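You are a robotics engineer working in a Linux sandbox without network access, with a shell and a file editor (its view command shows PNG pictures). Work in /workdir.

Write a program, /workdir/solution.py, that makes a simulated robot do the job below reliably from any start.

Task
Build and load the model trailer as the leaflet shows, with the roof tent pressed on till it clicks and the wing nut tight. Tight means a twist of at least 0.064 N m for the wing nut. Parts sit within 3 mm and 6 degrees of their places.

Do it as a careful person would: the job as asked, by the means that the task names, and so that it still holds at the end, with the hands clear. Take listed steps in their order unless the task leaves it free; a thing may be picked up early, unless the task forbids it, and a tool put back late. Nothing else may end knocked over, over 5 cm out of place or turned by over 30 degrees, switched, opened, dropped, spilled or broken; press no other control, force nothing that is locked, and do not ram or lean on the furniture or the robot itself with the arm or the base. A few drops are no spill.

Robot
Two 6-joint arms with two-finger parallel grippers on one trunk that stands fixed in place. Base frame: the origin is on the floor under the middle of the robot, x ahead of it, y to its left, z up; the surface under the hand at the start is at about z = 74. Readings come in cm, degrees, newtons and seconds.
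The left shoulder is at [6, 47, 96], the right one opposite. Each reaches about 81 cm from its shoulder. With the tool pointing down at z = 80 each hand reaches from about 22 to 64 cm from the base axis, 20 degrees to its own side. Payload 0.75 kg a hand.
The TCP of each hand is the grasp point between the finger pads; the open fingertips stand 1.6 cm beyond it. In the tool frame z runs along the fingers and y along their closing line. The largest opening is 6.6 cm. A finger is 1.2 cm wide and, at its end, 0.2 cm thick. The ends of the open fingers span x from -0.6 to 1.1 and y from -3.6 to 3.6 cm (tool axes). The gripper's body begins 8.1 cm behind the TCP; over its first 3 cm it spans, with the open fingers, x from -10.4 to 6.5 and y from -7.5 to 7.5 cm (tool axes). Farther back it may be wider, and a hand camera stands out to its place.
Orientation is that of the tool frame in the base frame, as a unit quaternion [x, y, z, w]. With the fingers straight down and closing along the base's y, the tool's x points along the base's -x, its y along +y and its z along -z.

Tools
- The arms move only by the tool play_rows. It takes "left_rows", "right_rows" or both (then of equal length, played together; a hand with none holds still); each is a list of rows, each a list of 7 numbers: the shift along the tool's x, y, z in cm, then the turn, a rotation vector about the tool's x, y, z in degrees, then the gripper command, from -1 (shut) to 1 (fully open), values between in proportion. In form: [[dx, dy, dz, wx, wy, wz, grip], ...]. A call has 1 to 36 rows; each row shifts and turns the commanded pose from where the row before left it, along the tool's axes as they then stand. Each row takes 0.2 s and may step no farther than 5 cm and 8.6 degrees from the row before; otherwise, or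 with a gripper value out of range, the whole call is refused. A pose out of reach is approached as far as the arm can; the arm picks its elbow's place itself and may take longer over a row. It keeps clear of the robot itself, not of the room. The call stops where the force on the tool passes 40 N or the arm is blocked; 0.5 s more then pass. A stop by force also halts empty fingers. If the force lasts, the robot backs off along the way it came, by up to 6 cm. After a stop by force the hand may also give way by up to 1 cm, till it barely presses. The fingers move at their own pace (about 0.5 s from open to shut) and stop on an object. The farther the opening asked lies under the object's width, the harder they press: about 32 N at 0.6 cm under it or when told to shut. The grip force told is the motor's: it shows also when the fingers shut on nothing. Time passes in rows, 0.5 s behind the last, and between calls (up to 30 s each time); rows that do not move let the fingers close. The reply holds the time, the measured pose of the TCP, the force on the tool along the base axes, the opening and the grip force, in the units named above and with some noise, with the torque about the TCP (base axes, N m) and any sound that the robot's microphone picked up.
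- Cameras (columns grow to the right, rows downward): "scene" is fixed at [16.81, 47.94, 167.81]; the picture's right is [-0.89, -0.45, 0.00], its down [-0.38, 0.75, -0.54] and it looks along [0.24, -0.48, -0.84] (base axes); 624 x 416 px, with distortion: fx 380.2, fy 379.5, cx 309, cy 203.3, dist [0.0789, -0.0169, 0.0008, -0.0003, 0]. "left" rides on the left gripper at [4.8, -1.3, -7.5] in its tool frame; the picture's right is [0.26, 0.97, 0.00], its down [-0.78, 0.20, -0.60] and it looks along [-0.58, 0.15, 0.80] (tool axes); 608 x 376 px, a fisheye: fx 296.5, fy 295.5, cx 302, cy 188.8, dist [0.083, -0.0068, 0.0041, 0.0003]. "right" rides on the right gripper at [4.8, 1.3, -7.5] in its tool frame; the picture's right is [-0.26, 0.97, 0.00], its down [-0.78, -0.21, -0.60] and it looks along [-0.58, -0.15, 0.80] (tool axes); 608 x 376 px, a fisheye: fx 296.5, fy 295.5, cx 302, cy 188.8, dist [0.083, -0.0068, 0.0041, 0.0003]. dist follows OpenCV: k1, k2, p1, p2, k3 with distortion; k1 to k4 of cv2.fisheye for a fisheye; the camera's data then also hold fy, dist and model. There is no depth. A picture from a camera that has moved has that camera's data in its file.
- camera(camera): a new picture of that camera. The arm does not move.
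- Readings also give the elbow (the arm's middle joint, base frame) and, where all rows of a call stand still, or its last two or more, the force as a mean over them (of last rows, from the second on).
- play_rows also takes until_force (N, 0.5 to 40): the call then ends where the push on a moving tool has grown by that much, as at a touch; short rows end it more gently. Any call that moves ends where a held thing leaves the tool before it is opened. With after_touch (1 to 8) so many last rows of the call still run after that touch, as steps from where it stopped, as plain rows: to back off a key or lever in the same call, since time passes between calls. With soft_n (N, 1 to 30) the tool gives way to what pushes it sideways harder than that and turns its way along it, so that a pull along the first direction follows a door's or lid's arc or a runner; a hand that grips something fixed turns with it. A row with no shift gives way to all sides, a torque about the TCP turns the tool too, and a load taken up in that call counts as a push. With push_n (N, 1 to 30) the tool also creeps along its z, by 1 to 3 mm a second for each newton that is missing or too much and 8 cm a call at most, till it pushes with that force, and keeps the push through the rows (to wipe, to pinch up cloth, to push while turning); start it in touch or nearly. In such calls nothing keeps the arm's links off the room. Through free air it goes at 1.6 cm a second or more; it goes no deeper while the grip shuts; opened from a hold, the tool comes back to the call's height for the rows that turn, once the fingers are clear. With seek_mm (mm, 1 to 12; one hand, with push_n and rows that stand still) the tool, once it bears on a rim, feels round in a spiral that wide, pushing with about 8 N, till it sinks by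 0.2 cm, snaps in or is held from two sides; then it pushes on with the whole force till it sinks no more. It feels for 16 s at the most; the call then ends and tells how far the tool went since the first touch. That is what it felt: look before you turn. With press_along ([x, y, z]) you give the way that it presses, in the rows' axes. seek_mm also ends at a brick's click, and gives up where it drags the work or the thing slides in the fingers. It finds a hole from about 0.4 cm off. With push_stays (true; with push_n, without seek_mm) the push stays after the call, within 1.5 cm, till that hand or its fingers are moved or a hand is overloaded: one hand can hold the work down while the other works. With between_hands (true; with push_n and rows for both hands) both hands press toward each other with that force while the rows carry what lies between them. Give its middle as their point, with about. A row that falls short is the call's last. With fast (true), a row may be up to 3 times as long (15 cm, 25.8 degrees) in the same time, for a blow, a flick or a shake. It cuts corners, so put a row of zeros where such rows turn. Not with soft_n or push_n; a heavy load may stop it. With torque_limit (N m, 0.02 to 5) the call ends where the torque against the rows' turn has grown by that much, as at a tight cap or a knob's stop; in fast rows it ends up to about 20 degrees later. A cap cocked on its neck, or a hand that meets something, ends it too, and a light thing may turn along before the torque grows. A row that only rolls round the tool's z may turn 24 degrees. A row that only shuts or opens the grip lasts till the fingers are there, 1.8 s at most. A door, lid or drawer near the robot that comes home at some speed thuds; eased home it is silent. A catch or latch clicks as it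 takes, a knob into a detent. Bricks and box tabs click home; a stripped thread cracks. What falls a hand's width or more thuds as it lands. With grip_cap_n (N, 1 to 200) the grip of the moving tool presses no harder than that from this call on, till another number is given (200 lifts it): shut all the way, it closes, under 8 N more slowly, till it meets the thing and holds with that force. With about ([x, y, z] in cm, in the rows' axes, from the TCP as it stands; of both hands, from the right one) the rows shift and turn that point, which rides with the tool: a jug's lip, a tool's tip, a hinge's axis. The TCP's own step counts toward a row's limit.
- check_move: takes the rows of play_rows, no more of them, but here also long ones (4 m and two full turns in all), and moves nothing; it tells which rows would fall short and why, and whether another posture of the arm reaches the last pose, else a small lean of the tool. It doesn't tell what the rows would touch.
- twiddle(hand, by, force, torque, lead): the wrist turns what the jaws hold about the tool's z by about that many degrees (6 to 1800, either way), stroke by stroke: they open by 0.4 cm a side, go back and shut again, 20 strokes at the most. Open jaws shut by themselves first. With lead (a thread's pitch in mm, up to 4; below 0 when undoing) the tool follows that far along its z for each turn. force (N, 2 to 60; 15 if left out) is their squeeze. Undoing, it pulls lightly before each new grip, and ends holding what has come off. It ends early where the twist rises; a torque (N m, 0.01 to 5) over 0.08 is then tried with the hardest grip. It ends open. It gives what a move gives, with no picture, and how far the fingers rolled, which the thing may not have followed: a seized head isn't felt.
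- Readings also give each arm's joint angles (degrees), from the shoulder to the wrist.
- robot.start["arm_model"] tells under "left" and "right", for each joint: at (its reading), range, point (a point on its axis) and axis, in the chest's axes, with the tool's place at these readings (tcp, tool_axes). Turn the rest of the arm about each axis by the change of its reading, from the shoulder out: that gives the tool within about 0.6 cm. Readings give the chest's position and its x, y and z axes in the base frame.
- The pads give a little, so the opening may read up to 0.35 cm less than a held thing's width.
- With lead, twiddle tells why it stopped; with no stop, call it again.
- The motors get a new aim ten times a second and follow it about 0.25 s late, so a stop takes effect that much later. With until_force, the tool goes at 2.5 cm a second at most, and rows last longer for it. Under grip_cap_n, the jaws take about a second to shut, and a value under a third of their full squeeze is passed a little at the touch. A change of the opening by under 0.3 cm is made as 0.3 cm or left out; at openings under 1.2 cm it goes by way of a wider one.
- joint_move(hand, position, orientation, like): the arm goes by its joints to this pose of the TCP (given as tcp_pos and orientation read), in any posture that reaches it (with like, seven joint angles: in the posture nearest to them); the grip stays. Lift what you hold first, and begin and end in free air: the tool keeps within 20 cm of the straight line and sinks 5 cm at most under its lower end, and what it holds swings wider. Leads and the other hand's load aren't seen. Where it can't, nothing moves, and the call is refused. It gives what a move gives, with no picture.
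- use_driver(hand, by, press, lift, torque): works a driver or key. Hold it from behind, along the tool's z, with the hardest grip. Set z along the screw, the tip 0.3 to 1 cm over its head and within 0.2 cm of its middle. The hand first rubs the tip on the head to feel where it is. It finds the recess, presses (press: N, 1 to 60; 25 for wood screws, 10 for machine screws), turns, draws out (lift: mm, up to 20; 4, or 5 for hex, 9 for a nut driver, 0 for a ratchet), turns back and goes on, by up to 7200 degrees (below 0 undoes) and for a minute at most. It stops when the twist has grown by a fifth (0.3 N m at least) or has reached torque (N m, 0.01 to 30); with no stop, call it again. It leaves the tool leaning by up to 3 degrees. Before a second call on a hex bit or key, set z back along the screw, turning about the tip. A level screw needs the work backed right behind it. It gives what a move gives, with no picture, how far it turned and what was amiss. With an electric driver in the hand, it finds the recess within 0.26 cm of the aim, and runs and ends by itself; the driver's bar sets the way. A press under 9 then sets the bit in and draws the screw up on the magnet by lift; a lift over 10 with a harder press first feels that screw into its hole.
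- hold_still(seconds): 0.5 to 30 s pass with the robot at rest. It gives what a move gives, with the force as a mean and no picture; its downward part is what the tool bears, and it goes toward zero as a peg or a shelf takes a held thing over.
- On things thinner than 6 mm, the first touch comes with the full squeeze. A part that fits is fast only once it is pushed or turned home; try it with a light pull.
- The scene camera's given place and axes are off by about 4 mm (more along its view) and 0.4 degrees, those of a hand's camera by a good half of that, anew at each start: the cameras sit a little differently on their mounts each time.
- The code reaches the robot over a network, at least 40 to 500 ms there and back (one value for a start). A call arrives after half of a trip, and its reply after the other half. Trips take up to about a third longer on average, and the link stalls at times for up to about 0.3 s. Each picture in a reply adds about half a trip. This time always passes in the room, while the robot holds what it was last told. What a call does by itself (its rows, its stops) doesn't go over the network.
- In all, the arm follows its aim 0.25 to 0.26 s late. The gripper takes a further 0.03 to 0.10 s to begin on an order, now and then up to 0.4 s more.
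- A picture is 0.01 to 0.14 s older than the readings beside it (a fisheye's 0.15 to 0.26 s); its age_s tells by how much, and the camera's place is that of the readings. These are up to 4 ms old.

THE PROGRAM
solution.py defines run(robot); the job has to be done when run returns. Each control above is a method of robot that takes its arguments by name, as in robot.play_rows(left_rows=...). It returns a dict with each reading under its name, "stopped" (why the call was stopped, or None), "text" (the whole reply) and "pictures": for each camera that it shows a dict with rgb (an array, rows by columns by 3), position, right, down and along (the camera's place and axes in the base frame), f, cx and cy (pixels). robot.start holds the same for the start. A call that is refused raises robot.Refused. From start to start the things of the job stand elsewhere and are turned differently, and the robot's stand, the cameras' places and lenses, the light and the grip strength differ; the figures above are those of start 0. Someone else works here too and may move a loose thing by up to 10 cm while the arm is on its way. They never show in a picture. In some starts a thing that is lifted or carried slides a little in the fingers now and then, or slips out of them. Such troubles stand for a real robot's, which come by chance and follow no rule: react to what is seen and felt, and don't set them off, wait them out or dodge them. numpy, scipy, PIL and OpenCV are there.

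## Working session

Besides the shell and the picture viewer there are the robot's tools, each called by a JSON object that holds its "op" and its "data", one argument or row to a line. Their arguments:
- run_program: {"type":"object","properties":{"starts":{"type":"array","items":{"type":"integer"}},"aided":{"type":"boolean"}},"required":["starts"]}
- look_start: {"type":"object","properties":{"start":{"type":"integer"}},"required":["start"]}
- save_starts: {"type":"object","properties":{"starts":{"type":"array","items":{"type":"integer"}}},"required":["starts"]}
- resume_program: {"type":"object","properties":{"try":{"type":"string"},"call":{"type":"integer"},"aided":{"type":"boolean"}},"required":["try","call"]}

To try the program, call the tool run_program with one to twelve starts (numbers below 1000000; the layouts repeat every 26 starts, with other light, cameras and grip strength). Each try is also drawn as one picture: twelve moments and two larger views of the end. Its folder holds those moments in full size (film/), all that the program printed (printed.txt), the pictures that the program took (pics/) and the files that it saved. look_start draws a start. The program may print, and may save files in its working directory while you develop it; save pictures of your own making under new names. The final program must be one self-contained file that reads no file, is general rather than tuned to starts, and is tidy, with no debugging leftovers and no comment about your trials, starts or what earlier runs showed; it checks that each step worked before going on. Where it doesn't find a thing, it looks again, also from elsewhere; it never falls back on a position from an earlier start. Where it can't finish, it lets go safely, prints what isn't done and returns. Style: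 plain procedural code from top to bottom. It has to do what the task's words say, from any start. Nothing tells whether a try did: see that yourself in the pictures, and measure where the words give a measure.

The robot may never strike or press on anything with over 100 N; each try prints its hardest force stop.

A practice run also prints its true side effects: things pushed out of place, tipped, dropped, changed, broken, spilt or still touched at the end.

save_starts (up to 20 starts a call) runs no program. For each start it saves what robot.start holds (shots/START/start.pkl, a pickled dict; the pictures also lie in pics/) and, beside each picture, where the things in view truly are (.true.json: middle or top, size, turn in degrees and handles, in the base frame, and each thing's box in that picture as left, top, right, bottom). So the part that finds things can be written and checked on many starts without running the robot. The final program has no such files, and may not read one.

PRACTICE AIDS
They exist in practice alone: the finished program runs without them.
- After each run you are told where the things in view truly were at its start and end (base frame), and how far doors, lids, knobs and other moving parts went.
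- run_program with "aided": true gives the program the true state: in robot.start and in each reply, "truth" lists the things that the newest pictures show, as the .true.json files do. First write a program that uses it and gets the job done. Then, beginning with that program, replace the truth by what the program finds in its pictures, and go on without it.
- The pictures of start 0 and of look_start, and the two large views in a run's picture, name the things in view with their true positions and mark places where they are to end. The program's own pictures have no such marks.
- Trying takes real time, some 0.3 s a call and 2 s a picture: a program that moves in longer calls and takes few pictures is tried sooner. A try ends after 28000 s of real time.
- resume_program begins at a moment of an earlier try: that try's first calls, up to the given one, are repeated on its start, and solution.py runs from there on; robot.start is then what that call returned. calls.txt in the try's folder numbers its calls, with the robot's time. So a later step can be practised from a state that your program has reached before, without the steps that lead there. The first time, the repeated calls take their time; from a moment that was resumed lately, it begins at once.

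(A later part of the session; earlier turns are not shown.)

```bash
cd /workdir; cat src/75_insert.py src/80_steps.py
```

```text
# ---------------------------------------------------------------------------------------------
# Fitting a held part into its seat, with the idle hand's camera as a witness from the side.
# ---------------------------------------------------------------------------------------------
PEGGED = ("side", "end", "hoop", "rack")
GATES = {  # the heights over its seat at which a part can catch on the way in; pockets take a part at 0.5
    "mudguard": [1.06], "bottle": [0.65], "side": [1.1], "end": [1.1], "hoop": [2.72, 1.1], "rack": [1.0],
    "wheel": [3.03, 1.9], "tent": [0.35], "nut": [0.78]}
NUDGES = [radius * turn(2, angle)[:2, 0] for radius, angles in
          ((0, (0, 0, 0, 0, 0)), (0.13, (0, 180, 90, 270)), (0, (0, 0)), (0.22, (30, 210, 90, 270, 150, 330)),
           (0.34, (0, 180, 90, 270, 45, 225, 135, 315))) for angle in angles]
NEW_POSTS = (1, 4, 10)  # the attempts at which the witness takes a new post


def feet_of(part):
    points = part["skin"]
    return points[points[:, 2] < points[:, 2].min() + 0.3] * ((0, 0, 1) if part["kind"] == "nut" else 1)


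def misses(part, pose, place):
    """How far a part's lowest points lie from their places: the most sideways, and the most upward."""
    miss = carry(inverse(place) @ pose, feet_of(part)) - feet_of(part)
    return np.linalg.norm(miss[:, :2], axis=1).max(), miss[:, 2].max()


def load_doubt(job, hand):
    """The doubt about a held part's pose over the trailer, as long as only its own hand has seen it."""
    part, pads = job["arms"][hand]["load"], tool_pose(job, hand) @ frame(FINGERTIP)
    return part["doubt"] + spinless(part, seen_from(part["pose"], pads, spread(0.08, 0.06, 0.12, 1.8, 1.0, 0.5)))


def foot_doubt(job, hand, joints):
    """How far off sideways the held part's feet might still be after a picture by the witness at these joint angles."""
    part, witness = job["arms"][hand]["load"], other_hand(hand)
    read = joints - job["arms"][witness]["offsets"]
    view = aim_view(job, {"lens": job["lenses"][witness], "by": witness, "read": read, "width": WIDE_OPEN})
    index = visible_edges(view, part["shape"], part["pose"], holder_blockers(job, hand) + blockers(job, part))
    _, normals, weights, motion = project_edges(view, part["shape"], part["pose"], index)
    rows = np.einsum("ni,nij->nj", normals, motion)
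    doubt = np.linalg.inv(rows.T * weights @ rows / 4 + np.linalg.inv(load_doubt(job, hand) + 1e-8 * np.eye(6)))
    return max(np.sqrt(np.trace(seen_from(frame(foot), np.eye(4), doubt)[:2, :2])) for foot in feet_of(part)[::3])


def post_witness(job, hand, seat):
    """Takes the idle hand to where it best sees the held part over its seat, but not where it has been before."""
    witness, part = other_hand(hand), job["arms"][hand]["load"]
    arm = job["arms"][witness]
    if not arm["parked"]:
        park(job, witness)
    tools = (tool_pose(job, hand), carrying_pose(job, hand, job["trailer"]["pose"] @ seat))
    holder = KDTree(np.vstack([limb_points(job, hand, arm_joints(hand, tool)) for tool in tools]))
    space, fingers = height_map(job), finger_points(job, WIDE_OPEN)[::3]
    rolls = np.array([turn(2, roll) @ turn(1, dip) @ frame(-arm["mount"][:3, 3]) for roll in range(0, 360, 20) for dip in (20, 32)])
    posts = []
    for bearing, slope, distance in product(range(0, 360, 15), (15, 27, 39, 51), (18, 22, 27)):
        eye = backed(flat(*part["pose"][:3, 3], bearing) @ turn(1, 90 + slope), distance)
        costs = strain(witness, eye @ rolls)
        for k in np.argsort(costs)[:min(10, np.isfinite(costs).sum())]:
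            pose = eye @ rolls[k]
            joints = arm_joints(witness, pose)
            if clearance(job, space, raised(pose, -1), fingers) == 3 and holder.query(limb_points(job, witness, joints))[0].min() > 4.5:
                known = sum(np.exp(-(np.linalg.norm(eye[:3, 2] - line) / 0.5) ** 2) for line in arm["posts"])
                posts.append((foot_doubt(job, hand, joints) / 0.015 + costs[k] + 2 * known, pose, eye[:3, 2]))
                break
    for cost, pose, line in sorted(posts, key=lambda post: post[0])[:25]:
        path = travel_path(job, witness, pose)
        if all(holder.query(limb_points(job, witness, joints))[0].min() > 3.5 for joints in path):
            trace("  POST", len(posts), cost, strain(witness, pose), line, np.linalg.norm(pose[:3, 3] - part["pose"][:3, 3]))
            arm.update(parked=False, opening=WIDE_OPEN, posts=arm["posts"] + [line])
            follow(job, witness, path)
            return


def sight_across(job, hand, carrier):
    """Lets the witness look at how the held part stands to the trailer, and corrects the hold by that."""
    arm, trailer = job["arms"][hand], job["trailer"]
    part, base, doubt = arm["load"], trailer["pose"], load_doubt(job, hand)
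    relative, view = inverse(base) @ part["pose"], take_view(job, other_hand(hand))
    if sight_trailer(job, view, carrier, 0.2):
        near, far = (fit_pose(view, part["shape"], trailer["pose"] @ relative, doubt * k, blockers(job, part)) for k in (1, 9))
        fit = far if far["match"] > near["match"] + 0.08 else near
        trace("   across", fit is far, fit["match"], fit["count"], to_twist(inverse(trailer["pose"] @ relative) @ fit["pose"]))
        shown(view, part["shape"], fit, "across " + part["name"])
        if fit["match"] > FOUND and fit["count"] > 10:
            relative = inverse(trailer["pose"]) @ fit["pose"]
    move_trailer(job, base)
    part["pose"], arm["hold"] = base @ relative, inverse(tool_pose(job, hand)) @ base @ relative


def sight_both(job, hand, carrier, shift):
    """Looks at the held part and the trailer. False if one of them isn't seen."""
    view = look(job, hand)
    if not (holding(job, hand) and sight_load(job, view) and sight_trailer(job, view, carrier, shift)):
        return False
    if not job["arms"][other_hand(hand)]["parked"]:
        sight_across(job, hand, carrier)
    return True


def height_over(job, hand, place):
    return (inverse(place) @ held_pose(job, hand))[2, 3]


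def hover(job, hand, aim, height):
    """Brings the held part to rest so high over its aim, coming down afresh till it hangs true."""
    for attempt in range(5):
        if attempt:
            glide(job, hand, carrying_pose(job, hand, aim, height + 0.7), 0.7)
        settle(job, hand, carrying_pose(job, hand, aim, height), 0.07, 2)
        aside, high = misses(job["arms"][hand]["load"], held_pose(job, hand), raised(aim, height))
        if aside < 0.08 + 0.01 * attempt and abs(high) < 0.25:
            break
    trace("  ready", attempt, aside, to_twist(inverse(aim) @ held_pose(job, hand)))


def lower(job, hand, aim, top, bottom):
    """Lowers the held part from one height over its aim to another by short steps. False as soon as it is blocked."""
    hover(job, hand, aim, top)
    for height in np.linspace(top, bottom, int((top - bottom) / 0.55) + 2)[1:]:
        glide(job, hand, carrying_pose(job, hand, aim, height), 0.3, free=False)
        trace("  lowered", height, to_twist(inverse(aim) @ held_pose(job, hand)), job["reply"][hand + "_wrist_force"])
        if not holding(job, hand) or height_over(job, hand, aim) > height + 0.45 or job["reply"][hand + "_wrist_force"][2] > 15:
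            return False
    return True


def press_home(job, hand):
    """Presses the held part straight down. True if it has clicked."""
    arm, down = job["arms"][hand], [float(value) for value in -tool_pose(job, hand)[2, :3]]
    play(job, hand, [arm["aim"]] * 10, push_n=25, press_along=down)
    trace("  pressed", job["snaps"], job["reply"][hand + "_wrist_force"])
    arm["aim"] = arm_pose(hand, arm["read"])
    return job["snaps"] > 0


def lower_in(job, hand, seat, carrier, heights, nudge):
    """Lowers the held part into its seat, with a look at each of the heights and at the end.
    True if it has gone in, False if it hasn't, None if it is out of sight."""
    part, trailer = job["arms"][hand]["load"], job["trailer"]
    left = LET_GO.get(part["kind"], 0)
    settle(job, hand, carrying_pose(job, hand, trailer["pose"] @ seat, heights[0]), 0.1, 2)
    for top, bottom in zip(heights, heights[1:] + [left - 0.15]):
        if not sight_both(job, hand, carrier, 0.1):
            return None
        trace("  over", top, to_twist(inverse(trailer["pose"] @ seat) @ part["pose"]))
        if top < heights[0] and height_over(job, hand, trailer["pose"] @ seat) > top + 0.45:
            return False
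        if not lower(job, hand, trailer["pose"] @ seat @ frame((*nudge, 0)), top - 0.15, bottom) and top > heights[-1]:
            return False
    if not sight_both(job, hand, carrier, 0.1):
        return None
    aside, high = misses(part, part["pose"], trailer["pose"] @ seat)
    trace("  in?", aside, high, to_twist(inverse(trailer["pose"] @ seat) @ part["pose"]))
    gate = GATES.get(part["kind"], [0.5])[-1]
    entered = aside < (0.25 if part["kind"] in ("tent", "nut") else 0.35) and high < max(left + 0.33, gate - 0.45)
    return press_home(job, hand) if part["kind"] == "tent" and (entered or job["snaps"]) else entered


def bring_over(job, hand, seat, carrier, height):
    """Carries the held part over its seat and sights both. False if one of them is lost."""
    for _ in range(2):
        if carry_to(job, hand, job["trailer"]["pose"] @ seat, height) and sight_both(job, hand, carrier, 0.4):
            return True
        if not holding(job, hand) or not search_trailer(job, hand):
            break
    return False


def insert(job, hand, seat, carrier):
    """Takes the held part to its seat on the trailer and lowers it in. False if it didn't go in."""
    part, trailer, witness = job["arms"][hand]["load"], job["trailer"], other_hand(hand)
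    clear = 0.15 - headroom(height_map(job, [part["name"]])[1], carry(trailer["pose"] @ seat, part["skin"]))
    heights = [gate + 0.45 for gate in GATES.get(part["kind"], [0.5])]
    heights = [clear] + heights if clear > heights[0] + 0.6 else [max(clear, heights[0])] + heights[1:]
    if not bring_over(job, hand, seat, carrier, heights[0] + 1.5):
        return False
    job["arms"][witness]["posts"], job["snaps"], outcomes, first = [], 0, [], 0
    for attempt, nudge in enumerate(NUDGES if part["kind"] in PEGGED else NUDGES[:12]):
        if attempt + (part["kind"] in PEGGED) in NEW_POSTS:
            settle(job, hand, carrying_pose(job, hand, trailer["pose"] @ seat, heights[first]), 0.1, 2)
            post_witness(job, hand, seat)
        outcomes.append(lower_in(job, hand, seat, carrier, heights[first:], nudge))
        if outcomes[-1] or not holding(job, hand):
            break
        trace("  MISSED", part["name"], outcomes[-1])
        first = max(0, sum(height > height_over(job, hand, trailer["pose"] @ seat) + 0.1 for height in heights) - 1)
        glide(job, hand, carrying_pose(job, hand, trailer["pose"] @ seat, heights[first] + 0.25), 0.5, free=False)
        if outcomes[-2:] == [None, None]:
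            break
    if not job["arms"][witness]["parked"]:
        park(job, witness)
    return bool(outcomes[-1]) and holding(job, hand)
# ---------------------------------------------------------------------------------------------
# The steps of the job.
# ---------------------------------------------------------------------------------------------
STANDS = [(x, y, yaw) for x in (0, -3, -4.3, -5.2, -5.8, -6.4) for y in (0, -1, -2, -2.8, -3.6, -5)
          for yaw in (10, 5, 0, -10, -20, -26)]
WINGS, WINGS_FREE, WINGS_GRIP = 3.02, 4.2, frame((0, 0, 2.36)) @ turn(2, 90) @ turn(1, 180)
AMPLE_TWIST = 0.13


def reach_costs(job, stands, steps):
    """How hard the places of some steps are to reach with the trailer at each stand."""
    total, space = np.zeros(len(stands)), height_map(job)
    for kind, _, place in steps:
        part, pose = named(job, kind)[0], job["trailer"]["pose"] @ raised(flat(*place), LET_GO.get(kind, 0))
        costs = seat_costs(stands @ flat(*place), part)
        for k in np.flatnonzero(np.isfinite(costs).any((0, 1))):
            costs[..., k] += cramping(job, space, part, pose, k, PLAY_TO_LEAVE)
        total += np.minimum(12, costs[:, 1].min(1) if part["name"] in HOLDERS else costs.min((1, 2)))
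    return total


def best_stand(job, home, steps, later):
    """The free pose near home in which the trailer is easiest to work on, or None if it may stay where it is."""
    here, points = level_trailer(job), job["trailer"]["skin"]
    move_trailer(job, here)
    stands = np.array([here] + [frame((x, y, 0)) @ home @ turn(2, yaw) for x, y, yaw in STANDS])
    costs = reach_costs(job, stands, steps) + 0.3 * reach_costs(job, stands, later)
    costs[1:] += [0.8 + 0.02 * abs(yaw) + 0.5 * (np.hypot(x, y) > 4.8) for x, y, yaw in STANDS]
    space = height_map(job, [thing["name"] for thing in on_trailer(job)])
    shadow = points * (1, 1, 0) + (0, 0, 2.5 - DECK_HEIGHT)
    for k in np.argsort(costs):
        way = [blend(here, stands[k], share) for share in (1, 0.7, 0.4)]
        free = all(headroom(space[1], carry(raised(pose, 0.5), points)) > 0 and headroom(space[3], carry(pose, shadow)) > 0
                   for pose in way)
        if k == 0 or (free and trailer_grasp(job, stands[k])):
            trace("stand", k and STANDS[k - 1], costs[k], costs[0])
            return stands[k] if k else None


def trailer_grasp(job, stand):
    """A hand, its grasp in the trailer's frame and the width there: at a bracket, later at the near side panel."""
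    panels = [thing for thing in named(job, "side") if thing["seat"] is not None and thing["seat"][0, 3] < 0]
    handle = panels[0] if panels else job["trailer"]
    grasps, space = handle["grasps"], height_map(job, [handle["name"]])
    costs = hold_costs([handle["pose"], stand @ handle["seat"]], handle).sum(0)[1] - grasps["costs"] / 2
    for k in np.argsort(costs)[:np.isfinite(costs).sum()]:
        if clearance(job, space, handle["pose"] @ grasps["poses"][k], finger_points(job, grasps["widths"][k] + 0.9)) > 1:
            return "right", handle["seat"] @ grasps["poses"][k], grasps["widths"][k]
    return None


def draw_trailer(job, stand):
    """Slides the trailer over the board to a stand."""
    trailer = job["trailer"]
    for attempt in range(4):
        distance, angle = gap(level_trailer(job), stand)
        grip = trailer_grasp(job, stand)
        trace("DRAW", distance, angle, to_twist(inverse(stand) @ trailer["pose"]), grip and grip[1][:3, 3], grip and 180 - tilt_of(grip[1]))
        if grip is None or (distance < 0.6 + 0.2 * attempt and angle < 3 + attempt):
            return
        hand, grasp, width = grip
        job["arms"][hand]["opening"] = WIDE_OPEN
        travel(job, hand, reachable(hand, backed_clear(job, height_map(job), trailer["pose"] @ grasp, 9)))
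        if not sight_trailer(job, look(job, hand), "trailer", 0.4):
            search_trailer(job, hand)
            continue
        set_opening(job, hand, width + 0.9)
        glide(job, hand, backed(trailer["pose"] @ grasp, 3.2), 1.5)
        if not (sight_trailer(job, look(job, hand), "trailer", 0.1) and close_on(job, hand, trailer["pose"] @ grasp, width)):
            continue
        hold = inverse(tool_pose(job, hand)) @ level_trailer(job)
        goal = stand @ inverse(hold)
        glide(job, hand, goal, 0.7, free=False)
        short = (goal @ inverse(tool_pose(job, hand)) @ stand)
        trace("  short", to_twist(inverse(stand) @ tool_pose(job, hand) @ hold), job["reply"][hand + "_wrist_force"])
        if gap(short, stand)[0] < 1.5:
            glide(job, hand, flat(*short[:2, 3], stand[2, 3], yaw_of(short)) @ inverse(hold), 0.7, free=False)
        trace("  drawn", to_twist(inverse(stand) @ tool_pose(job, hand) @ hold), job["arms"][hand]["width"], job["reply"][hand + "_wrist_force"])
        move_trailer(job, tool_pose(job, hand) @ hold)
        glide(job, hand, tool_pose(job, hand), free=False)
        set_opening(job, hand, width + 0.8)
        withdraw(job, hand, 10)
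        if not sight_trailer(job, look(job, hand), "trailer", 0.8):
            search_trailer(job, hand)


def roll(job, hand, angle, step, **options):
    """Rolls the tool about its own axis. False if that was stopped."""
    aim, count = job["arms"][hand]["aim"], int(abs(angle) / step) + 1
    return play(job, hand, [aim @ turn(2, angle * (k + 1) / count) for k in range(count)], **options)


def tighten(job, hand, friction):
    """Turns the nut on by small steps. True once its twist is ample, or it pries the fingers round."""
    arm, twists = job["arms"][hand], []
    for _ in range(14):
        play(job, hand, [arm["aim"] @ turn(2, 1.5)] * 3)
        twists.append(job["reply"][hand + "_torque"][2] - friction)
        trace("  twist", twists[-1], arm["width"], arm["read"][5])
        if len(twists) > 1 and (np.mean(twists[-2:]) > AMPLE_TWIST or arm["width"] < arm["held"] - 0.06):
            return True
    return False


def on_stud(job, nut, place):
    local = inverse(job["trailer"]["pose"] @ place) @ nut["pose"]
    return np.hypot(*local[:2, 3]) < 0.45 and -0.4 < local[2, 3] < 1.1 and tilt_of(local) < 15


def centred(job, nut, place, share):
    """The nut's pose, set upright and moved this share of the way to the stud's axis."""
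    local = inverse(job["trailer"]["pose"] @ place) @ nut["pose"]
    return job["trailer"]["pose"] @ place @ flat(*local[:2, 3] * (1 - share), np.clip(local[2, 3], 0.05, 0.6), yaw_of(local))


def wings_grasp(pose, tool):
    return min((pose @ turn(2, flip) @ WINGS_GRIP for flip in (0, 180)), key=lambda grasp: gap(grasp, tool)[1])


def screw_down(job, hand, nut, place):
    """With the open fingers round the nut, runs it down by half turns and tightens it. False if it doesn't come tight."""
    arm, frictions, tight = job["arms"][hand], [job["reply"][hand + "_torque"][2]], False
    for _ in range(18):
        roll(job, hand, -180 * np.floor((arm["read"][5] + 150) / 180), 8)
        nut["pose"], view = centred(job, nut, place, 1), look(job, hand)
        sight_trailer(job, view, "rack", 0.1)
        seen = sight(job, view, nut, 0.15, 3)
        trace("  stroke", seen, (inverse(job["trailer"]["pose"] @ place) @ nut["pose"])[:3, 3], arm["read"][5], frictions[-1], job["reply"]["time"])
        if seen and not on_stud(job, nut, place):
            break
        nut["pose"] = centred(job, nut, place, 0.5 if seen else 1)
        settle(job, hand, wings_grasp(nut["pose"], view["tool"]), 0.1, 2)
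        set_opening(job, hand, 0)
        trace("   regrip", arm["width"], to_twist(inverse(wings_grasp(nut["pose"], view["tool"])) @ tool_pose(job, hand)))
        gripped = abs(arm["width"] - WINGS) < 0.35
        arm.update(hold=inverse(tool_pose(job, hand)) @ nut["pose"], held=arm["width"])
        if gripped and not roll(job, hand, 150 - arm["read"][5], 6, torque_limit=0.06):
            tight = tighten(job, hand, np.clip(np.median(frictions), 0, 0.1))
        nut["pose"] = held_pose(job, hand)
        frictions.append(job["reply"][hand + "_torque"][2])
        set_opening(job, hand, WINGS_FREE)
        if tight or not gripped:
            break
    nut["pose"] = centred(job, nut, place, 1)
    withdraw(job, hand)
    return tight


def sits(job, hand, part, seat, carrier):
    """Looks whether a part that the hand has just left sits at its seat."""
    trailer = job["trailer"]
    left_at = inverse(trailer["pose"]) @ part["pose"]
    for view in chain([look(job, hand)], views_round(job, hand, carry(trailer["pose"], seat[:3, 3]), 17)):
        if not sight_trailer(job, view, carrier, 0.2):
            continue
        fits = []
        for guess in (left_at, seat):
            part["pose"] = trailer["pose"] @ guess
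            fits.append((sight(job, view, part, 0.15, 2), part["pose"]))
        match, part["pose"] = max(fits, key=lambda fit: fit[0])
        miss = max(misses(part, part["pose"], trailer["pose"] @ seat))
        trace("  seated?", match, miss, to_twist(inverse(trailer["pose"] @ seat) @ part["pose"]))
        if match and not 0.28 < miss < 0.45:
            return miss <= 0.28
    return False


def fasten(job, hand, place):
    """Starts the held nut on the stud and screws it down. Gives its seat, or None if it isn't tight there."""
    arm, trailer, nut = job["arms"][hand], job["trailer"], job["arms"][hand]["load"]
    roll(job, hand, 150 - arm["read"][5], 8)
    nut["pose"], arm["load"] = held_pose(job, hand), None
    set_opening(job, hand, WINGS_FREE)
    for attempt in range(4):
        if attempt:
            grasp = min((centred(job, nut, place, 1) @ turn(2, flip) @ WINGS_GRIP for flip in (0, 180)),
                        key=lambda grasp: abs(arm_joints(hand, grasp)[5]))
            travel(job, hand, backed(grasp, 4))
            set_opening(job, hand, WINGS_FREE)
            glide(job, hand, backed(grasp, 0.5), 0.7)
        tight = screw_down(job, hand, nut, place)
        seat = place @ turn(2, yaw_of(inverse(trailer["pose"] @ place) @ nut["pose"]))
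        if sits(job, hand, nut, seat, "rack") and tight:
            return seat
        if not on_stud(job, nut, place):
            break
    return None


def put_on(job, move, part, place, carrier):
    """Puts the held part into its seat and leaves it there. Gives that seat, or None if it doesn't sit there."""
    hand, trailer = move["hand"], job["trailer"]
    seat = raised(inverse(level_trailer(job)) @ move["goal"], -LET_GO.get(part["kind"], 0))
    if part["kind"] == "nut":
        seat = min(likenesses(part, place), key=lambda seat: abs(arm_joints(hand, trailer["pose"] @ seat @ move["grasp"])[5] + 135))
    entered = insert(job, hand, seat, carrier)
    if not entered and part["kind"] in PEGGED and holding(job, hand):
        entered = insert(job, hand, seat, carrier)
    if not holding(job, hand):
        withdraw(job, hand)
        if gap(part["pose"], trailer["pose"] @ seat)[0] > 4 or part["kind"] in ("tent", "nut"):
            search(job, part)
            return None
    elif not entered:
        trace("INSERT FAILED")
        part["failed"].append((hand, move["grasp"]))
        if not set_down(job, hand, job["arms"][hand]["source"]):
            search(job, part)
        return None
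    elif part["kind"] == "nut":
        return fasten(job, hand, place)
    else:
        let_go(job, hand, PLAY_TO_LEAVE)
    return seat if sits(job, hand, part, seat, carrier) else None


def fit_part(job, kind, carrier, place):
    """Brings a part of this kind to its place. False if that can't be done."""
    trailer, place = job["trailer"], flat(*place)
    loose = [part for part in named(job, kind) if part["seat"] is None]
    part = min(loose, key=lambda part: np.inf if part["pose"] is None else gap(part["pose"], trailer["pose"] @ place)[0])
    for _ in range(10):
        if (part["pose"] is None and not search(job, part)) or (kind == "nut" and on_stud(job, part, place)):
            return False
        move_trailer(job, level_trailer(job))
        move = plan_move(job, part, trailer["pose"] @ place)
        if move is None and not drag_free(job, part):
            trace("NO PLAN", part["name"])
            return False
        trace("MOVE", part["name"], *((move["hand"], move["then"] == "seat", move["width"], "lean", 180 - tilt_of(part["pose"] @ move["grasp"]), 180 - tilt_of(move["goal"] @ move["grasp"]), move["grasp"][:3, 3], move["goal"][:3, 3], job["reply"]["time"]) if move else ("none", False)))
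        if move is None or not take(job, part, move):
            continue
        while move["then"] not in ("seat", "rest") and hand_over(job, move):
            move = move["then"]
        hand, arm = move["hand"], job["arms"][move["hand"]]
        if move["then"] == "seat":
            part["seat"] = put_on(job, move, part, place, carrier)
        elif not (holding(job, hand) and set_down(job, hand, move["goal"] if move["then"] == "rest" else arm["source"])):
            search(job, part)
        if part["seat"] is not None:
            return True
    return False
```

```bash
cd /workdir; cat src/60_plan.py src/90_job.py
```

```text
# ---------------------------------------------------------------------------------------------
# Planning: which hand takes a part how, and where it sets it down on the way if it has to.
# ---------------------------------------------------------------------------------------------
FINGERTIP = np.array([0.4, 0, 1.66])
HAND_CORNERS = np.array([(-0.1, 0, 1.66), (0.92, 0, 1.66), (6.9, 0, -6.3), (-10.8, 0, -9.1)])
ACROSS_X, ACROSS_Y, ACROSS_Z = [turn(2, 90)], [np.eye(4)], [turn(0, 90)]
ALL_ROUND, ASKEW = [turn(2, angle) for angle in range(0, 180, 15)], [turn(0, s * 13) for s in SIDES]
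MAKESHIFT = 4.0  # the cost of a grip that only serves to take a part to a better spot or to the other hand
FLAT_GRIPS = ((0.15, MAKESHIFT), (0.0, MAKESHIFT + 1))  # the depths and costs of grips on a thin part that lies flat
GRIPS = {  # closing lines, the width there, points to hold, how far the fingertips go past them, and a cost
    "trailer": [(ACROSS_Y, 1.36, [(-8.2, 3.3, -2.05)], 0.7, 0)],
    "tank": [(ACROSS_Y, 4.2, [(0, 0, 1.85)], 0.3, 0), (ACROSS_X, 5.6, [(0, 0, 1.85)], 0.3, 0.4),
             (ACROSS_Y, 4.2, [(s * 1.7, 0, 2.3) for s in SIDES], 0.3, 1.5),
             (ACROSS_X, 5.6, [(0, s * 1.0, 2.3) for s in SIDES], 0.3, 1.9), (ALL_ROUND, 1.36, [(0, 0, 3.7)], 0.15, MAKESHIFT)],
    "cooler": [(ACROSS_Y, 4.1, [(0, 0, 1.9)], 0.3, 0), (ACROSS_X, 5.5, [(0, 0, 1.9)], 0.3, 0.4),
               (ACROSS_Y, 4.1, [(s * 1.7, 0, 2.3) for s in SIDES], 0.3, 1.5),
               (ACROSS_X, 5.5, [(0, s * 1.0, 2.3) for s in SIDES], 0.3, 1.9)],
    "chest": [(ACROSS_Y, 3.45, [(0, 0, 1.65)], 0.25, 0), (ACROSS_X, 5.8, [(0, 0, 1.65)], 0.25, 0.6),
              (ACROSS_Y, 3.5, [(s * 1.8, 0, 1.9) for s in SIDES], 0.25, 1.5)],
    "can": [(ACROSS_Y, 1.58, [(0, 0, 2.6)], 0.2, 0), (ACROSS_X, 3.36, [(0, 0, 2.5), (0, 0, 1.2)], 0.1, 0.1),
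            (ACROSS_Z, 4.47, [(0, 0, 2.23)], 0.15, 0.5)],
    "bottle": [(ALL_ROUND, 2.16, [(0, 0, 2.2), (0, 0, 1.2)], 0.3, 0), (ACROSS_Z, 4.38, [(0, 0, 2.19)], 0.3, 0.5)],
    "mudguard": [(ACROSS_Y, 2.6, [(0, 0, 2.05)], 0.5, 0), (ACROSS_Y, 2.6, [(s * 1.8, 0, 2.05) for s in SIDES], 0.5, 1.2),
                 (ASKEW, 2.6, [(0, 0, 2.05)], 0.7, MAKESHIFT), (ACROSS_Y, 2.6, [(s * 4.4, 0, 0.12) for s in SIDES], 0.5, MAKESHIFT),
                 (ACROSS_Z, 0.23, [(s * 4.5, 0, 0.12) for s in SIDES], 0.2, MAKESHIFT)],
    "side": [(ACROSS_Y, 0.56, [(x, 0, 1.7) for x in (0, -2, 2, -4, 4, -6.7, 6.7)], 0.5, 0),
             *((ACROSS_Z, 2.72, [(x, 0, 1.36) for x in (0, -3.6, 3.6, -7.5, 7.5)], depth, cost) for depth, cost in FLAT_GRIPS)],
    "end": [*((ACROSS_Y, 0.56, [(x, 0, z) for x in (0, -1.6, 1.6, -4, 4)], 0.5, cost) for z, cost in ((1.7, 0), (2.3, 0.3))),
            *((ACROSS_Z, 2.72, [(x, 0, 1.36) for x in (-1.4, 1.4, -4.5, 4.5)], depth, cost) for depth, cost in FLAT_GRIPS)],
    "hoop": [(ACROSS_Y, 0.86, [(x, 0, 6.9) for x in (0, -1.8, 1.8, -5.2, 5.2)], 0.7, 0),
             *((ACROSS_X, 0.86, [(s * 5.6, 0, z) for s in SIDES for z in (2.2, 4.8)], 0.15 + depth, cost) for depth, cost in FLAT_GRIPS),
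             *((ACROSS_Z, 0.83, [(x, 0, 6.92) for x in (0, -1.8, 1.8)], 0.15 + depth, cost) for depth, cost in FLAT_GRIPS)],
    "rack": [(ACROSS_X, 0.45, [(x, y, 0.85) for x in (-5.07, 5.07) for y in (0, -2.2, 2.2)], 0.45, 0)],
    "wheel": [(ALL_ROUND, 5.66, [(0, 0, 1.1)], 0.35, 0)],
    "tent": [(ACROSS_Y, 5.18, [(0, 0, 1.45)], 0.35, 0), (ACROSS_Y, 5.18, [(s * 2.9, 0, 1.45) for s in SIDES], 0.35, 1.5),
             (ACROSS_Z, 2.38, [(s * 3.0, t * 1.4, 1.19) for s in SIDES for t in SIDES], 0.3, MAKESHIFT)],
    "nut": [(ACROSS_X, 3.02, [(0, 0, 1.1)], 0.65, 0), (ACROSS_X, 3.02, [(0, 0, 1.3)], 0.2, 1.5),
            (ACROSS_Y, 1.26, [(0, 0, 0.6)], 0.25, 1.0)]}
LET_GO = {"mudguard": 0.5, "nut": 0.45}  # how high over its seat the hand stops lowering a part
CRAMPED = (7.0, 1.0, 0.3, 0.0)
PLAY_TO_TAKE, PLAY_TO_LEAVE, RELAY_COST, HANDOVER_COST = 0.8, 0.4, 2.0, 14.0
HANDOVER_RUN = 14  # how far the hands come and go straight at a handover
IN_THE_AIR = np.array([frame((x, y, 102), rotation) for x in (31, 38) for y in (-8, 0, 8)
                       for rotation in Rotation.random(3000, random_state=0).as_matrix()])
STRIP = -19.2  # the middle of the strip of table in front of the board


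def strikes_body(points):
    """Whether any of these points in the tool's frame lies within the gripper's body."""
    x, z = points[:, 0], points[:, 2]
    return np.any((-11 < x) & (x < 7) & (z < np.where(x < -2.8, -9, -6.3)))


def grasps_of(kind, points):
    """The tool's frames in the part's frame, with the widths that they hold and their costs."""
    leans, tip = np.r_[-60:61:5, 70:291:10], FINGERTIP * (0.25 if kind == "nut" else 1, 1, 1)
    entries = [(frame(point) @ line @ turn(2, flip) @ turn(1, 180 + lean) @ frame((0, 0, depth) - tip),
                width, cost + 0.1 * np.hypot(*point[:2]))
               for lines, width, holds, depth, cost in GRIPS[kind]
               for line in lines for flip in (0, 180) for point in holds for lean in leans]
    entries = [entry for entry in entries if not strikes_body(carry(inverse(entry[0]), points[::3]))]
    return dict(zip(("poses", "widths", "costs"), map(np.array, zip(*entries))))


def hold_costs(poses, part, lift=3.0):
    """For each pose of a part, each hand and each grasp: how hard it is to hold the part so and lift it."""
    grasps = part["grasps"]
    costs = np.full((len(poses), len(HANDS), len(grasps["costs"])), np.inf)
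    for pose, row in zip(poses, costs):
        upward = pose[2] @ grasps["poses"]
        lean = np.degrees(np.arccos(np.clip(-upward[:, 2], -1, 1)))
        usable = (lean < 56) & (np.abs(upward[:, 1]) < 0.45)
        usable &= (upward[:, :3] @ HAND_CORNERS.T).min(1) + upward[:, 3] > carry(pose, part["skin"])[:, 2].min() + 0.1
        tools = pose @ grasps["poses"][usable]
        for k, hand in enumerate(HANDS):
            row[k, usable] = strain(hand, np.stack([tools, raised(tools, lift)])).mean(0)
        row += (lean / 45) ** 2 + grasps["costs"] / 2
    return costs


def seat_costs(poses, part):
    """The same for poses on the trailer, where the nut has to be held by its wings from straight above."""
    grasps = part["grasps"]
    if part["kind"] != "nut":
        return np.where(grasps["costs"] < MAKESHIFT, hold_costs(poses, part), np.inf)
    axial = (grasps["poses"][:, 2, 2] < -0.999) & (grasps["widths"] == grasps["widths"].max())
    return np.where(axial, hold_costs(poses, part, 1.0), np.inf)


def likenesses(part, pose):
    """The poses in which a part looks and fits the same."""
    step = 15 if part["kind"] in (*ROUND, "nut") else 360 if part["kind"] == "rack" else 180
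    return [pose @ turn(2, angle) for angle in range(0, 360, step)]


def relay_poses(job, part, space):
    """Free poses for a part, upright or lying as it does now: some where both hands reach, some near it."""
    board, up = job["board"]["pose"], part["pose"][2, :3]
    lanes = np.r_[np.arange(-12.5, 13, 1.5), [] if part["kind"] in ROUND else STRIP]
    spots = carry(board, [(x, y, 0) for x in lanes for y in np.arange(-38.5, 39, 1.5)])
    spots[:, 2] = ground_height(job, spots)
    shared = np.max([np.linalg.norm((spots - SHOULDERS[hand])[:, :2], axis=1) for hand in HANDS], axis=0)
    near = np.linalg.norm(spots - part["pose"][:3, 3], axis=1) + 99 * (spots[:, 2] < board[2, 3])
    rests = [] if part["kind"] in ("side", "end", "hoop") else [np.eye(4)]
    if up[2] < 0.7:
        axis = np.eye(3)[np.abs(up).argmax()] * np.sign(up[np.abs(up).argmax()])
        rests.append(frame(rotation=Rotation.align_vectors([(0, 0, 1)], [axis])[0].as_matrix()))
    poses = []
    for rest in rests:
        rest = rest @ frame(-part["skin"].mean(0))
        rest = raised(rest, -carry(rest, part["skin"])[:, 2].min())
        turned = [turn(2, yaw_of(board) + yaw) @ rest for yaw in range(0, 360, 15)]
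        outlines = [carry(pose, np.vstack([part["skin"][::3], *part["shape"]["solids"]])) * (1, 1, 0) for pose in turned]
        for order, count in ((shared, 4), (near, 2)):
            taken = []
            for spot in spots[np.argsort(order)]:
                level = 2 if spot[2] == board[2, 3] else 1
                if any(np.linalg.norm(spot - other) < 4 for other in taken) or headroom(space[level], spot[None]) < -0.7:
                    continue
                free = [frame(spot) @ pose for pose, outline in zip(turned, outlines)
                        if headroom(space[level], spot + outline) > -0.7 and ground_height(job, spot + outline).min() == spot[2]]
                poses, taken = poses + free, taken + [spot] * bool(free)
                if len(taken) == count:
                    break
    return poses


def cramping(job, space, part, pose, index, play):
    """What it costs for lack of room to have the open fingers round a part, at one of its grasps."""
    width, pose = part["grasps"]["widths"][index], pose @ part["grasps"]["poses"][index]
    fingers = finger_points(job, min(WIDE_OPEN, width + play))
    if not all(clearance(job, space, raised(backed(pose, distance), 0.3), fingers[::4]) for distance in (3, 6)):
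        return np.inf
    level = clearance(job, space, pose, fingers)
    if level == 0 and clearance(job, space, raised(pose, 0.25), finger_points(job, width + play / 2)) == 0:
        return np.inf
    return CRAMPED[level]


def move_of(part, hand, index, goal, then):
    """A hand takes the part to a goal; then is "seat", "rest" or the move of the other hand that takes it over."""
    return {"hand": hand, "grasp": part["grasps"]["poses"][index], "width": part["grasps"]["widths"][index],
            "goal": goal, "then": then}


def air_costs(move):
    """How hard it is for a hand to come to its grasp from its own side, with the part at each pose in the air."""
    tools, side = IN_THE_AIR @ move["grasp"], 1 if move["hand"] == "left" else -1
    usable, costs = (side * tools[:, 1, 2] < -0.45) & (tools[:, 2, 2] < 0.1), np.full(len(tools), np.inf, np.float32)
    costs[usable] = strain(move["hand"], np.stack([tools[usable], backed(tools[usable], HANDOVER_RUN)])).mean(0)
    return costs


def handover(job, move, takers):
    """Completes a move by the best of the takers: moves of the other hand with their costs. Gives its cost too."""
    def sweep(move, runs):
        points = np.vstack([finger_points(job, move["width"] + 1)[::3], job["gripper"]["body"][::2]])
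        return np.vstack([carry(backed(move["grasp"], run), points) for run in runs])

    giving, giver = air_costs(move), KDTree(sweep(move, (0, 3, 6)))
    options = [((giving + costs).min(), (giving + costs).argmin(), taker) for costs, taker in takers]
    for cost, at, taker in sorted((option for option in options if option[0] < np.inf), key=lambda option: option[0]):
        if all(giver.query(sweep(taker, [run]), distance_upper_bound=1.7)[0].min() == np.inf for run in (0, 3, 6)):
            return cost, {**move, "goal": IN_THE_AIR[at], "then": taker}
    return np.inf, None


def takers_of(job, space, part, goals):
    """For each hand, its best moves after a handover: to the seat, or else back to the other hand."""
    grasps, costs, takers = part["grasps"], 1.5 * seat_costs(goals, part), {hand: [] for hand in HANDS}
    for k, hand in enumerate(HANDS):
        for index in np.argsort(costs[:, k].min(0))[:150]:
            move = move_of(part, hand, index, goals[costs[:, k, index].argmin()], "seat")
            cost = costs[:, k, index].min() + cramping(job, space, part, move["goal"], index, PLAY_TO_LEAVE)
            takers[hand] += [(cost + air_costs(move), move)] if cost < np.inf else []
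    usual = np.flatnonzero((grasps["costs"] < MAKESHIFT) & (grasps["poses"][:, 2, 2] < -0.7))
    for hand in [hand for hand in HANDS if not takers[hand]]:
        for index in usual[::1 + len(usual) // 100]:
            cost, move = handover(job, move_of(part, hand, index, None, None), takers[other_hand(hand)])
            takers[hand] += [(cost + RELAY_COST + air_costs(move), move)] if move else []
    return takers


def plan_move(job, part, place):
    """The first move of the cheapest way of a part to its place, or None if there is no way.
    Node 0 is where the part is; then come its seat, a handover in the air, and the spots to rest it on."""
    grasps, space = part["grasps"], height_map(job, [part["name"]])
    goals = likenesses(part, raised(place, LET_GO.get(part["kind"], 0)))
    poses = [part["pose"], *goals, place, *relay_poses(job, part, space)]
    costs, air, first = hold_costs(poses, part), 1 + len(goals), 2 + len(goals)
    for hand, grasp in part["failed"]:
        unlike = np.linalg.norm((grasps["poses"] - grasp) * (1, 1, 1, 0.3), axis=(1, 2))
        costs[0, HANDS.index(hand)] += np.exp(-(unlike / 0.6) ** 2)
    costs[1:air], costs[air] = 1.5 * seat_costs(goals, part), HANDOVER_COST
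    checked, takers, handovers = np.zeros(costs.shape[::2], bool), {}, {}
    while True:
        values = [np.r_[np.inf, np.zeros(air), np.full(len(poses) - first, np.inf)]]
        for _ in range(2):
            onward = (costs + values[-1][:, None, None]).min(0)
            values.append(np.r_[values[0][:first], (costs[first:] + onward).min((1, 2)) + RELAY_COST])
        node, legs, unchecked = 0, [], set()
        for value in values[::-1]:
            onward = costs + value[:, None, None]
            totals = costs[node] + onward.min(0)
            ranked = [(node, onward[:, hand, grasp].argmin(), hand, grasp, totals[hand, grasp])
                      for hand, grasp in zip(*np.unravel_index(np.argsort(totals, axis=None)[:40], totals.shape))
                      if totals[hand, grasp] < np.inf]
            if not ranked:
                return None
            legs.append(ranked[0])
            if not checked[ranked[0][:2], ranked[0][3]].all():
                unchecked |= {(end, grasp) for *ends, _, grasp, _ in ranked for end in ends if not checked[end, grasp]}
            node = ranked[0][1]
            if node < first:
                break
        if not unchecked:
            _, node, hand, grasp, cost = legs[0]
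            trace("  plan", cost, [int(leg[1] >= air) + int(leg[1] > air) for leg in legs], len(handovers))
            if node == air:
                return handovers[hand, grasp]
            return move_of(part, HANDS[hand], grasp, poses[node], "seat" if node < air else "rest")
        for node, grasp in {(node, grasp) for node, grasp in unchecked if node != air}:
            play = PLAY_TO_LEAVE if 0 < node < air else PLAY_TO_TAKE
            costs[node, :, grasp] += cramping(job, space, part, poses[node], grasp, play)
            checked[node, grasp] = True
        for _, grasp in unchecked if all(node == air for node, _ in unchecked) else ():
            takers = takers or takers_of(job, space, part, goals)
            for k, hand in enumerate(HANDS):
                cost, handovers[k, grasp] = handover(job, move_of(part, hand, grasp, None, None), takers[other_hand(hand)])
                costs[air, k, grasp] += cost
            checked[air, grasp] = True


def way_out(job, part, level, overhangs_only):
    """The shortest level shift that takes a part on the ground clear of taller things by a margin, or None."""
    points, ground = carry(raised(part["pose"], 0.5), part["skin"]), job["board"]["pose"][2, 3]
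    beside = height_map(job, [part["name"]], (0, points[:, 2].max()))[0]
    above = height_map(job, [part["name"]], (overhangs_only * (ground + 2.5), np.inf))[level]
    outline = points * (1, 1, 0) + (0, 0, ground + 1.5 + MARGINS[level])
    for distance, bearing in product(range(13), range(0, 360, 20)) if points[:, 2].min() < ground + 2.5 else ():
        shift = distance * turn(2, bearing)[:3, 0]
        if headroom(above, outline + shift) > 0 and all(headroom(beside, points + shift * k / distance) > 0
                                                        for k in np.arange(0.5, distance + 0.1, 0.5)):
            return shift
    return None
# ---------------------------------------------------------------------------------------------
# The job.
# ---------------------------------------------------------------------------------------------
MODELS = {"board": board_model, "trailer": trailer_model, "mudguard": mudguard_model, "tank": tank_model,
          "cooler": cooler_model, "chest": chest_model, "can": can_model, "bottle": bottle_model,
          "side": side_model, "end": end_model, "hoop": hoop_model, "rack": rack_model, "wheel": wheel_model,
          "tent": tent_model, "nut": nut_model}
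STEPS = (  # the leaflet: each part, what carries it, and its place on the trailer (x, y, z, yaw)
    ("mudguard", "trailer", (8, -1, -1.8, 90)), ("mudguard", "trailer", (-8, -1, -1.8, 90)),
    ("tank", "trailer", (0, 5.6, 0, 0)), ("cooler", "trailer", (0, 0, 0, 0)), ("chest", "trailer", (0, -5.6, 0, 0)),
    ("can", "trailer", (2.7, 12.7, -0.6, 90)), ("can", "trailer", (-2.7, 12.7, -0.6, 90)),
    ("bottle", "trailer", (0, 15, -0.6, 0)),
    ("side", "trailer", (5.6, 0, 0, 90)), ("side", "trailer", (-5.6, 0, 0, 90)),
    ("end", "trailer", (0, 9.4, 0, 0)), ("end", "trailer", (0, -9.4, 0, 0)),
    ("hoop", "trailer", (0, 9.4, 0, 0)), ("hoop", "trailer", (0, -9.4, 0, 0)),
    ("rack", "hoop", (0, 0, 7.33, 0)),
    ("wheel", "rack", (0, -5.22, 7.75, 0)), ("tent", "rack", (0, 3.7, 7.8, 90)),
    ("nut", "rack", (0, -5.22, 10.0, 0)))
STAGES = {0: 1, 1: 10, 10: 14, 14: 18}  # the steps before which the trailer may be drawn, and the next such step


def new_job(robot):
    job = {"robot": robot, "reply": robot.start, "gripper": gripper_model(), "things": [], "snaps": 0,
           "lenses": robot.start["pictures"],
           "arms": {hand: new_arm(robot.start, hand) for hand in HANDS}}
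    for kind, model in MODELS.items():
        shape = make_shape(*model(), 0.6 if kind == "board" else 0.3)
        points = None if kind == "board" else skin(shape["solids"], 0.5)
        grasps = grasps_of(kind, points) if kind in GRIPS else None
        for number in range(2 if kind in ("mudguard", "can", "side", "end", "hoop") else 1):
            job["things"].append({"name": f"{kind} {number + 1}", "kind": kind, "shape": shape, "skin": points,
                                  "grasps": grasps, "pose": None, "failed": [], "seat": None})
    job["board"], job["trailer"] = job["things"][:2]
    job["trailer"]["seat"] = np.eye(4)
    for hand in HANDS:
        job["arms"][hand]["mount"] = measure_mount(job, hand, robot.start["pictures"][hand])
    return job


def build(job):
    """Takes the steps in their order, till one of them can't be done."""
    for number, step in enumerate(STEPS):
        if number < len(on_trailer(job)) - 1:
            continue
        checkpoint(job, number)
        if number in STAGES:
            stand = best_stand(job, job["home"], STEPS[number:STAGES[number]], STEPS[STAGES[number]:])
            if stand is not None:
                draw_trailer(job, stand)
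        if not fit_part(job, *step):
            return
    checkpoint(job, len(STEPS))


def finish(job):
    """Puts back what is still held, takes both hands away and tells what is left undone."""
    for hand, arm in job["arms"].items():
        if holding(job, hand):
            set_down(job, hand, arm["source"])
        arm["opening"] = WIDE_OPEN
        park(job, hand)
    left = [kind for kind, *_ in STEPS[len(on_trailer(job)) - 1:]]
    print("Not done: " + ", ".join(left) if left else "The trailer is built: the tent clicked and the wing nut is tight.")


def run(robot):
    job = new_job(robot)
    try:
        views = survey(job) or survey(job)
        if views:
            find_parts(job, views)
            views.clear()
            job["home"] = job["trailer"]["pose"]
            build(job)
    except robot.Refused as refusal:
        print("A move was refused:", refusal)
    finish(job)
```

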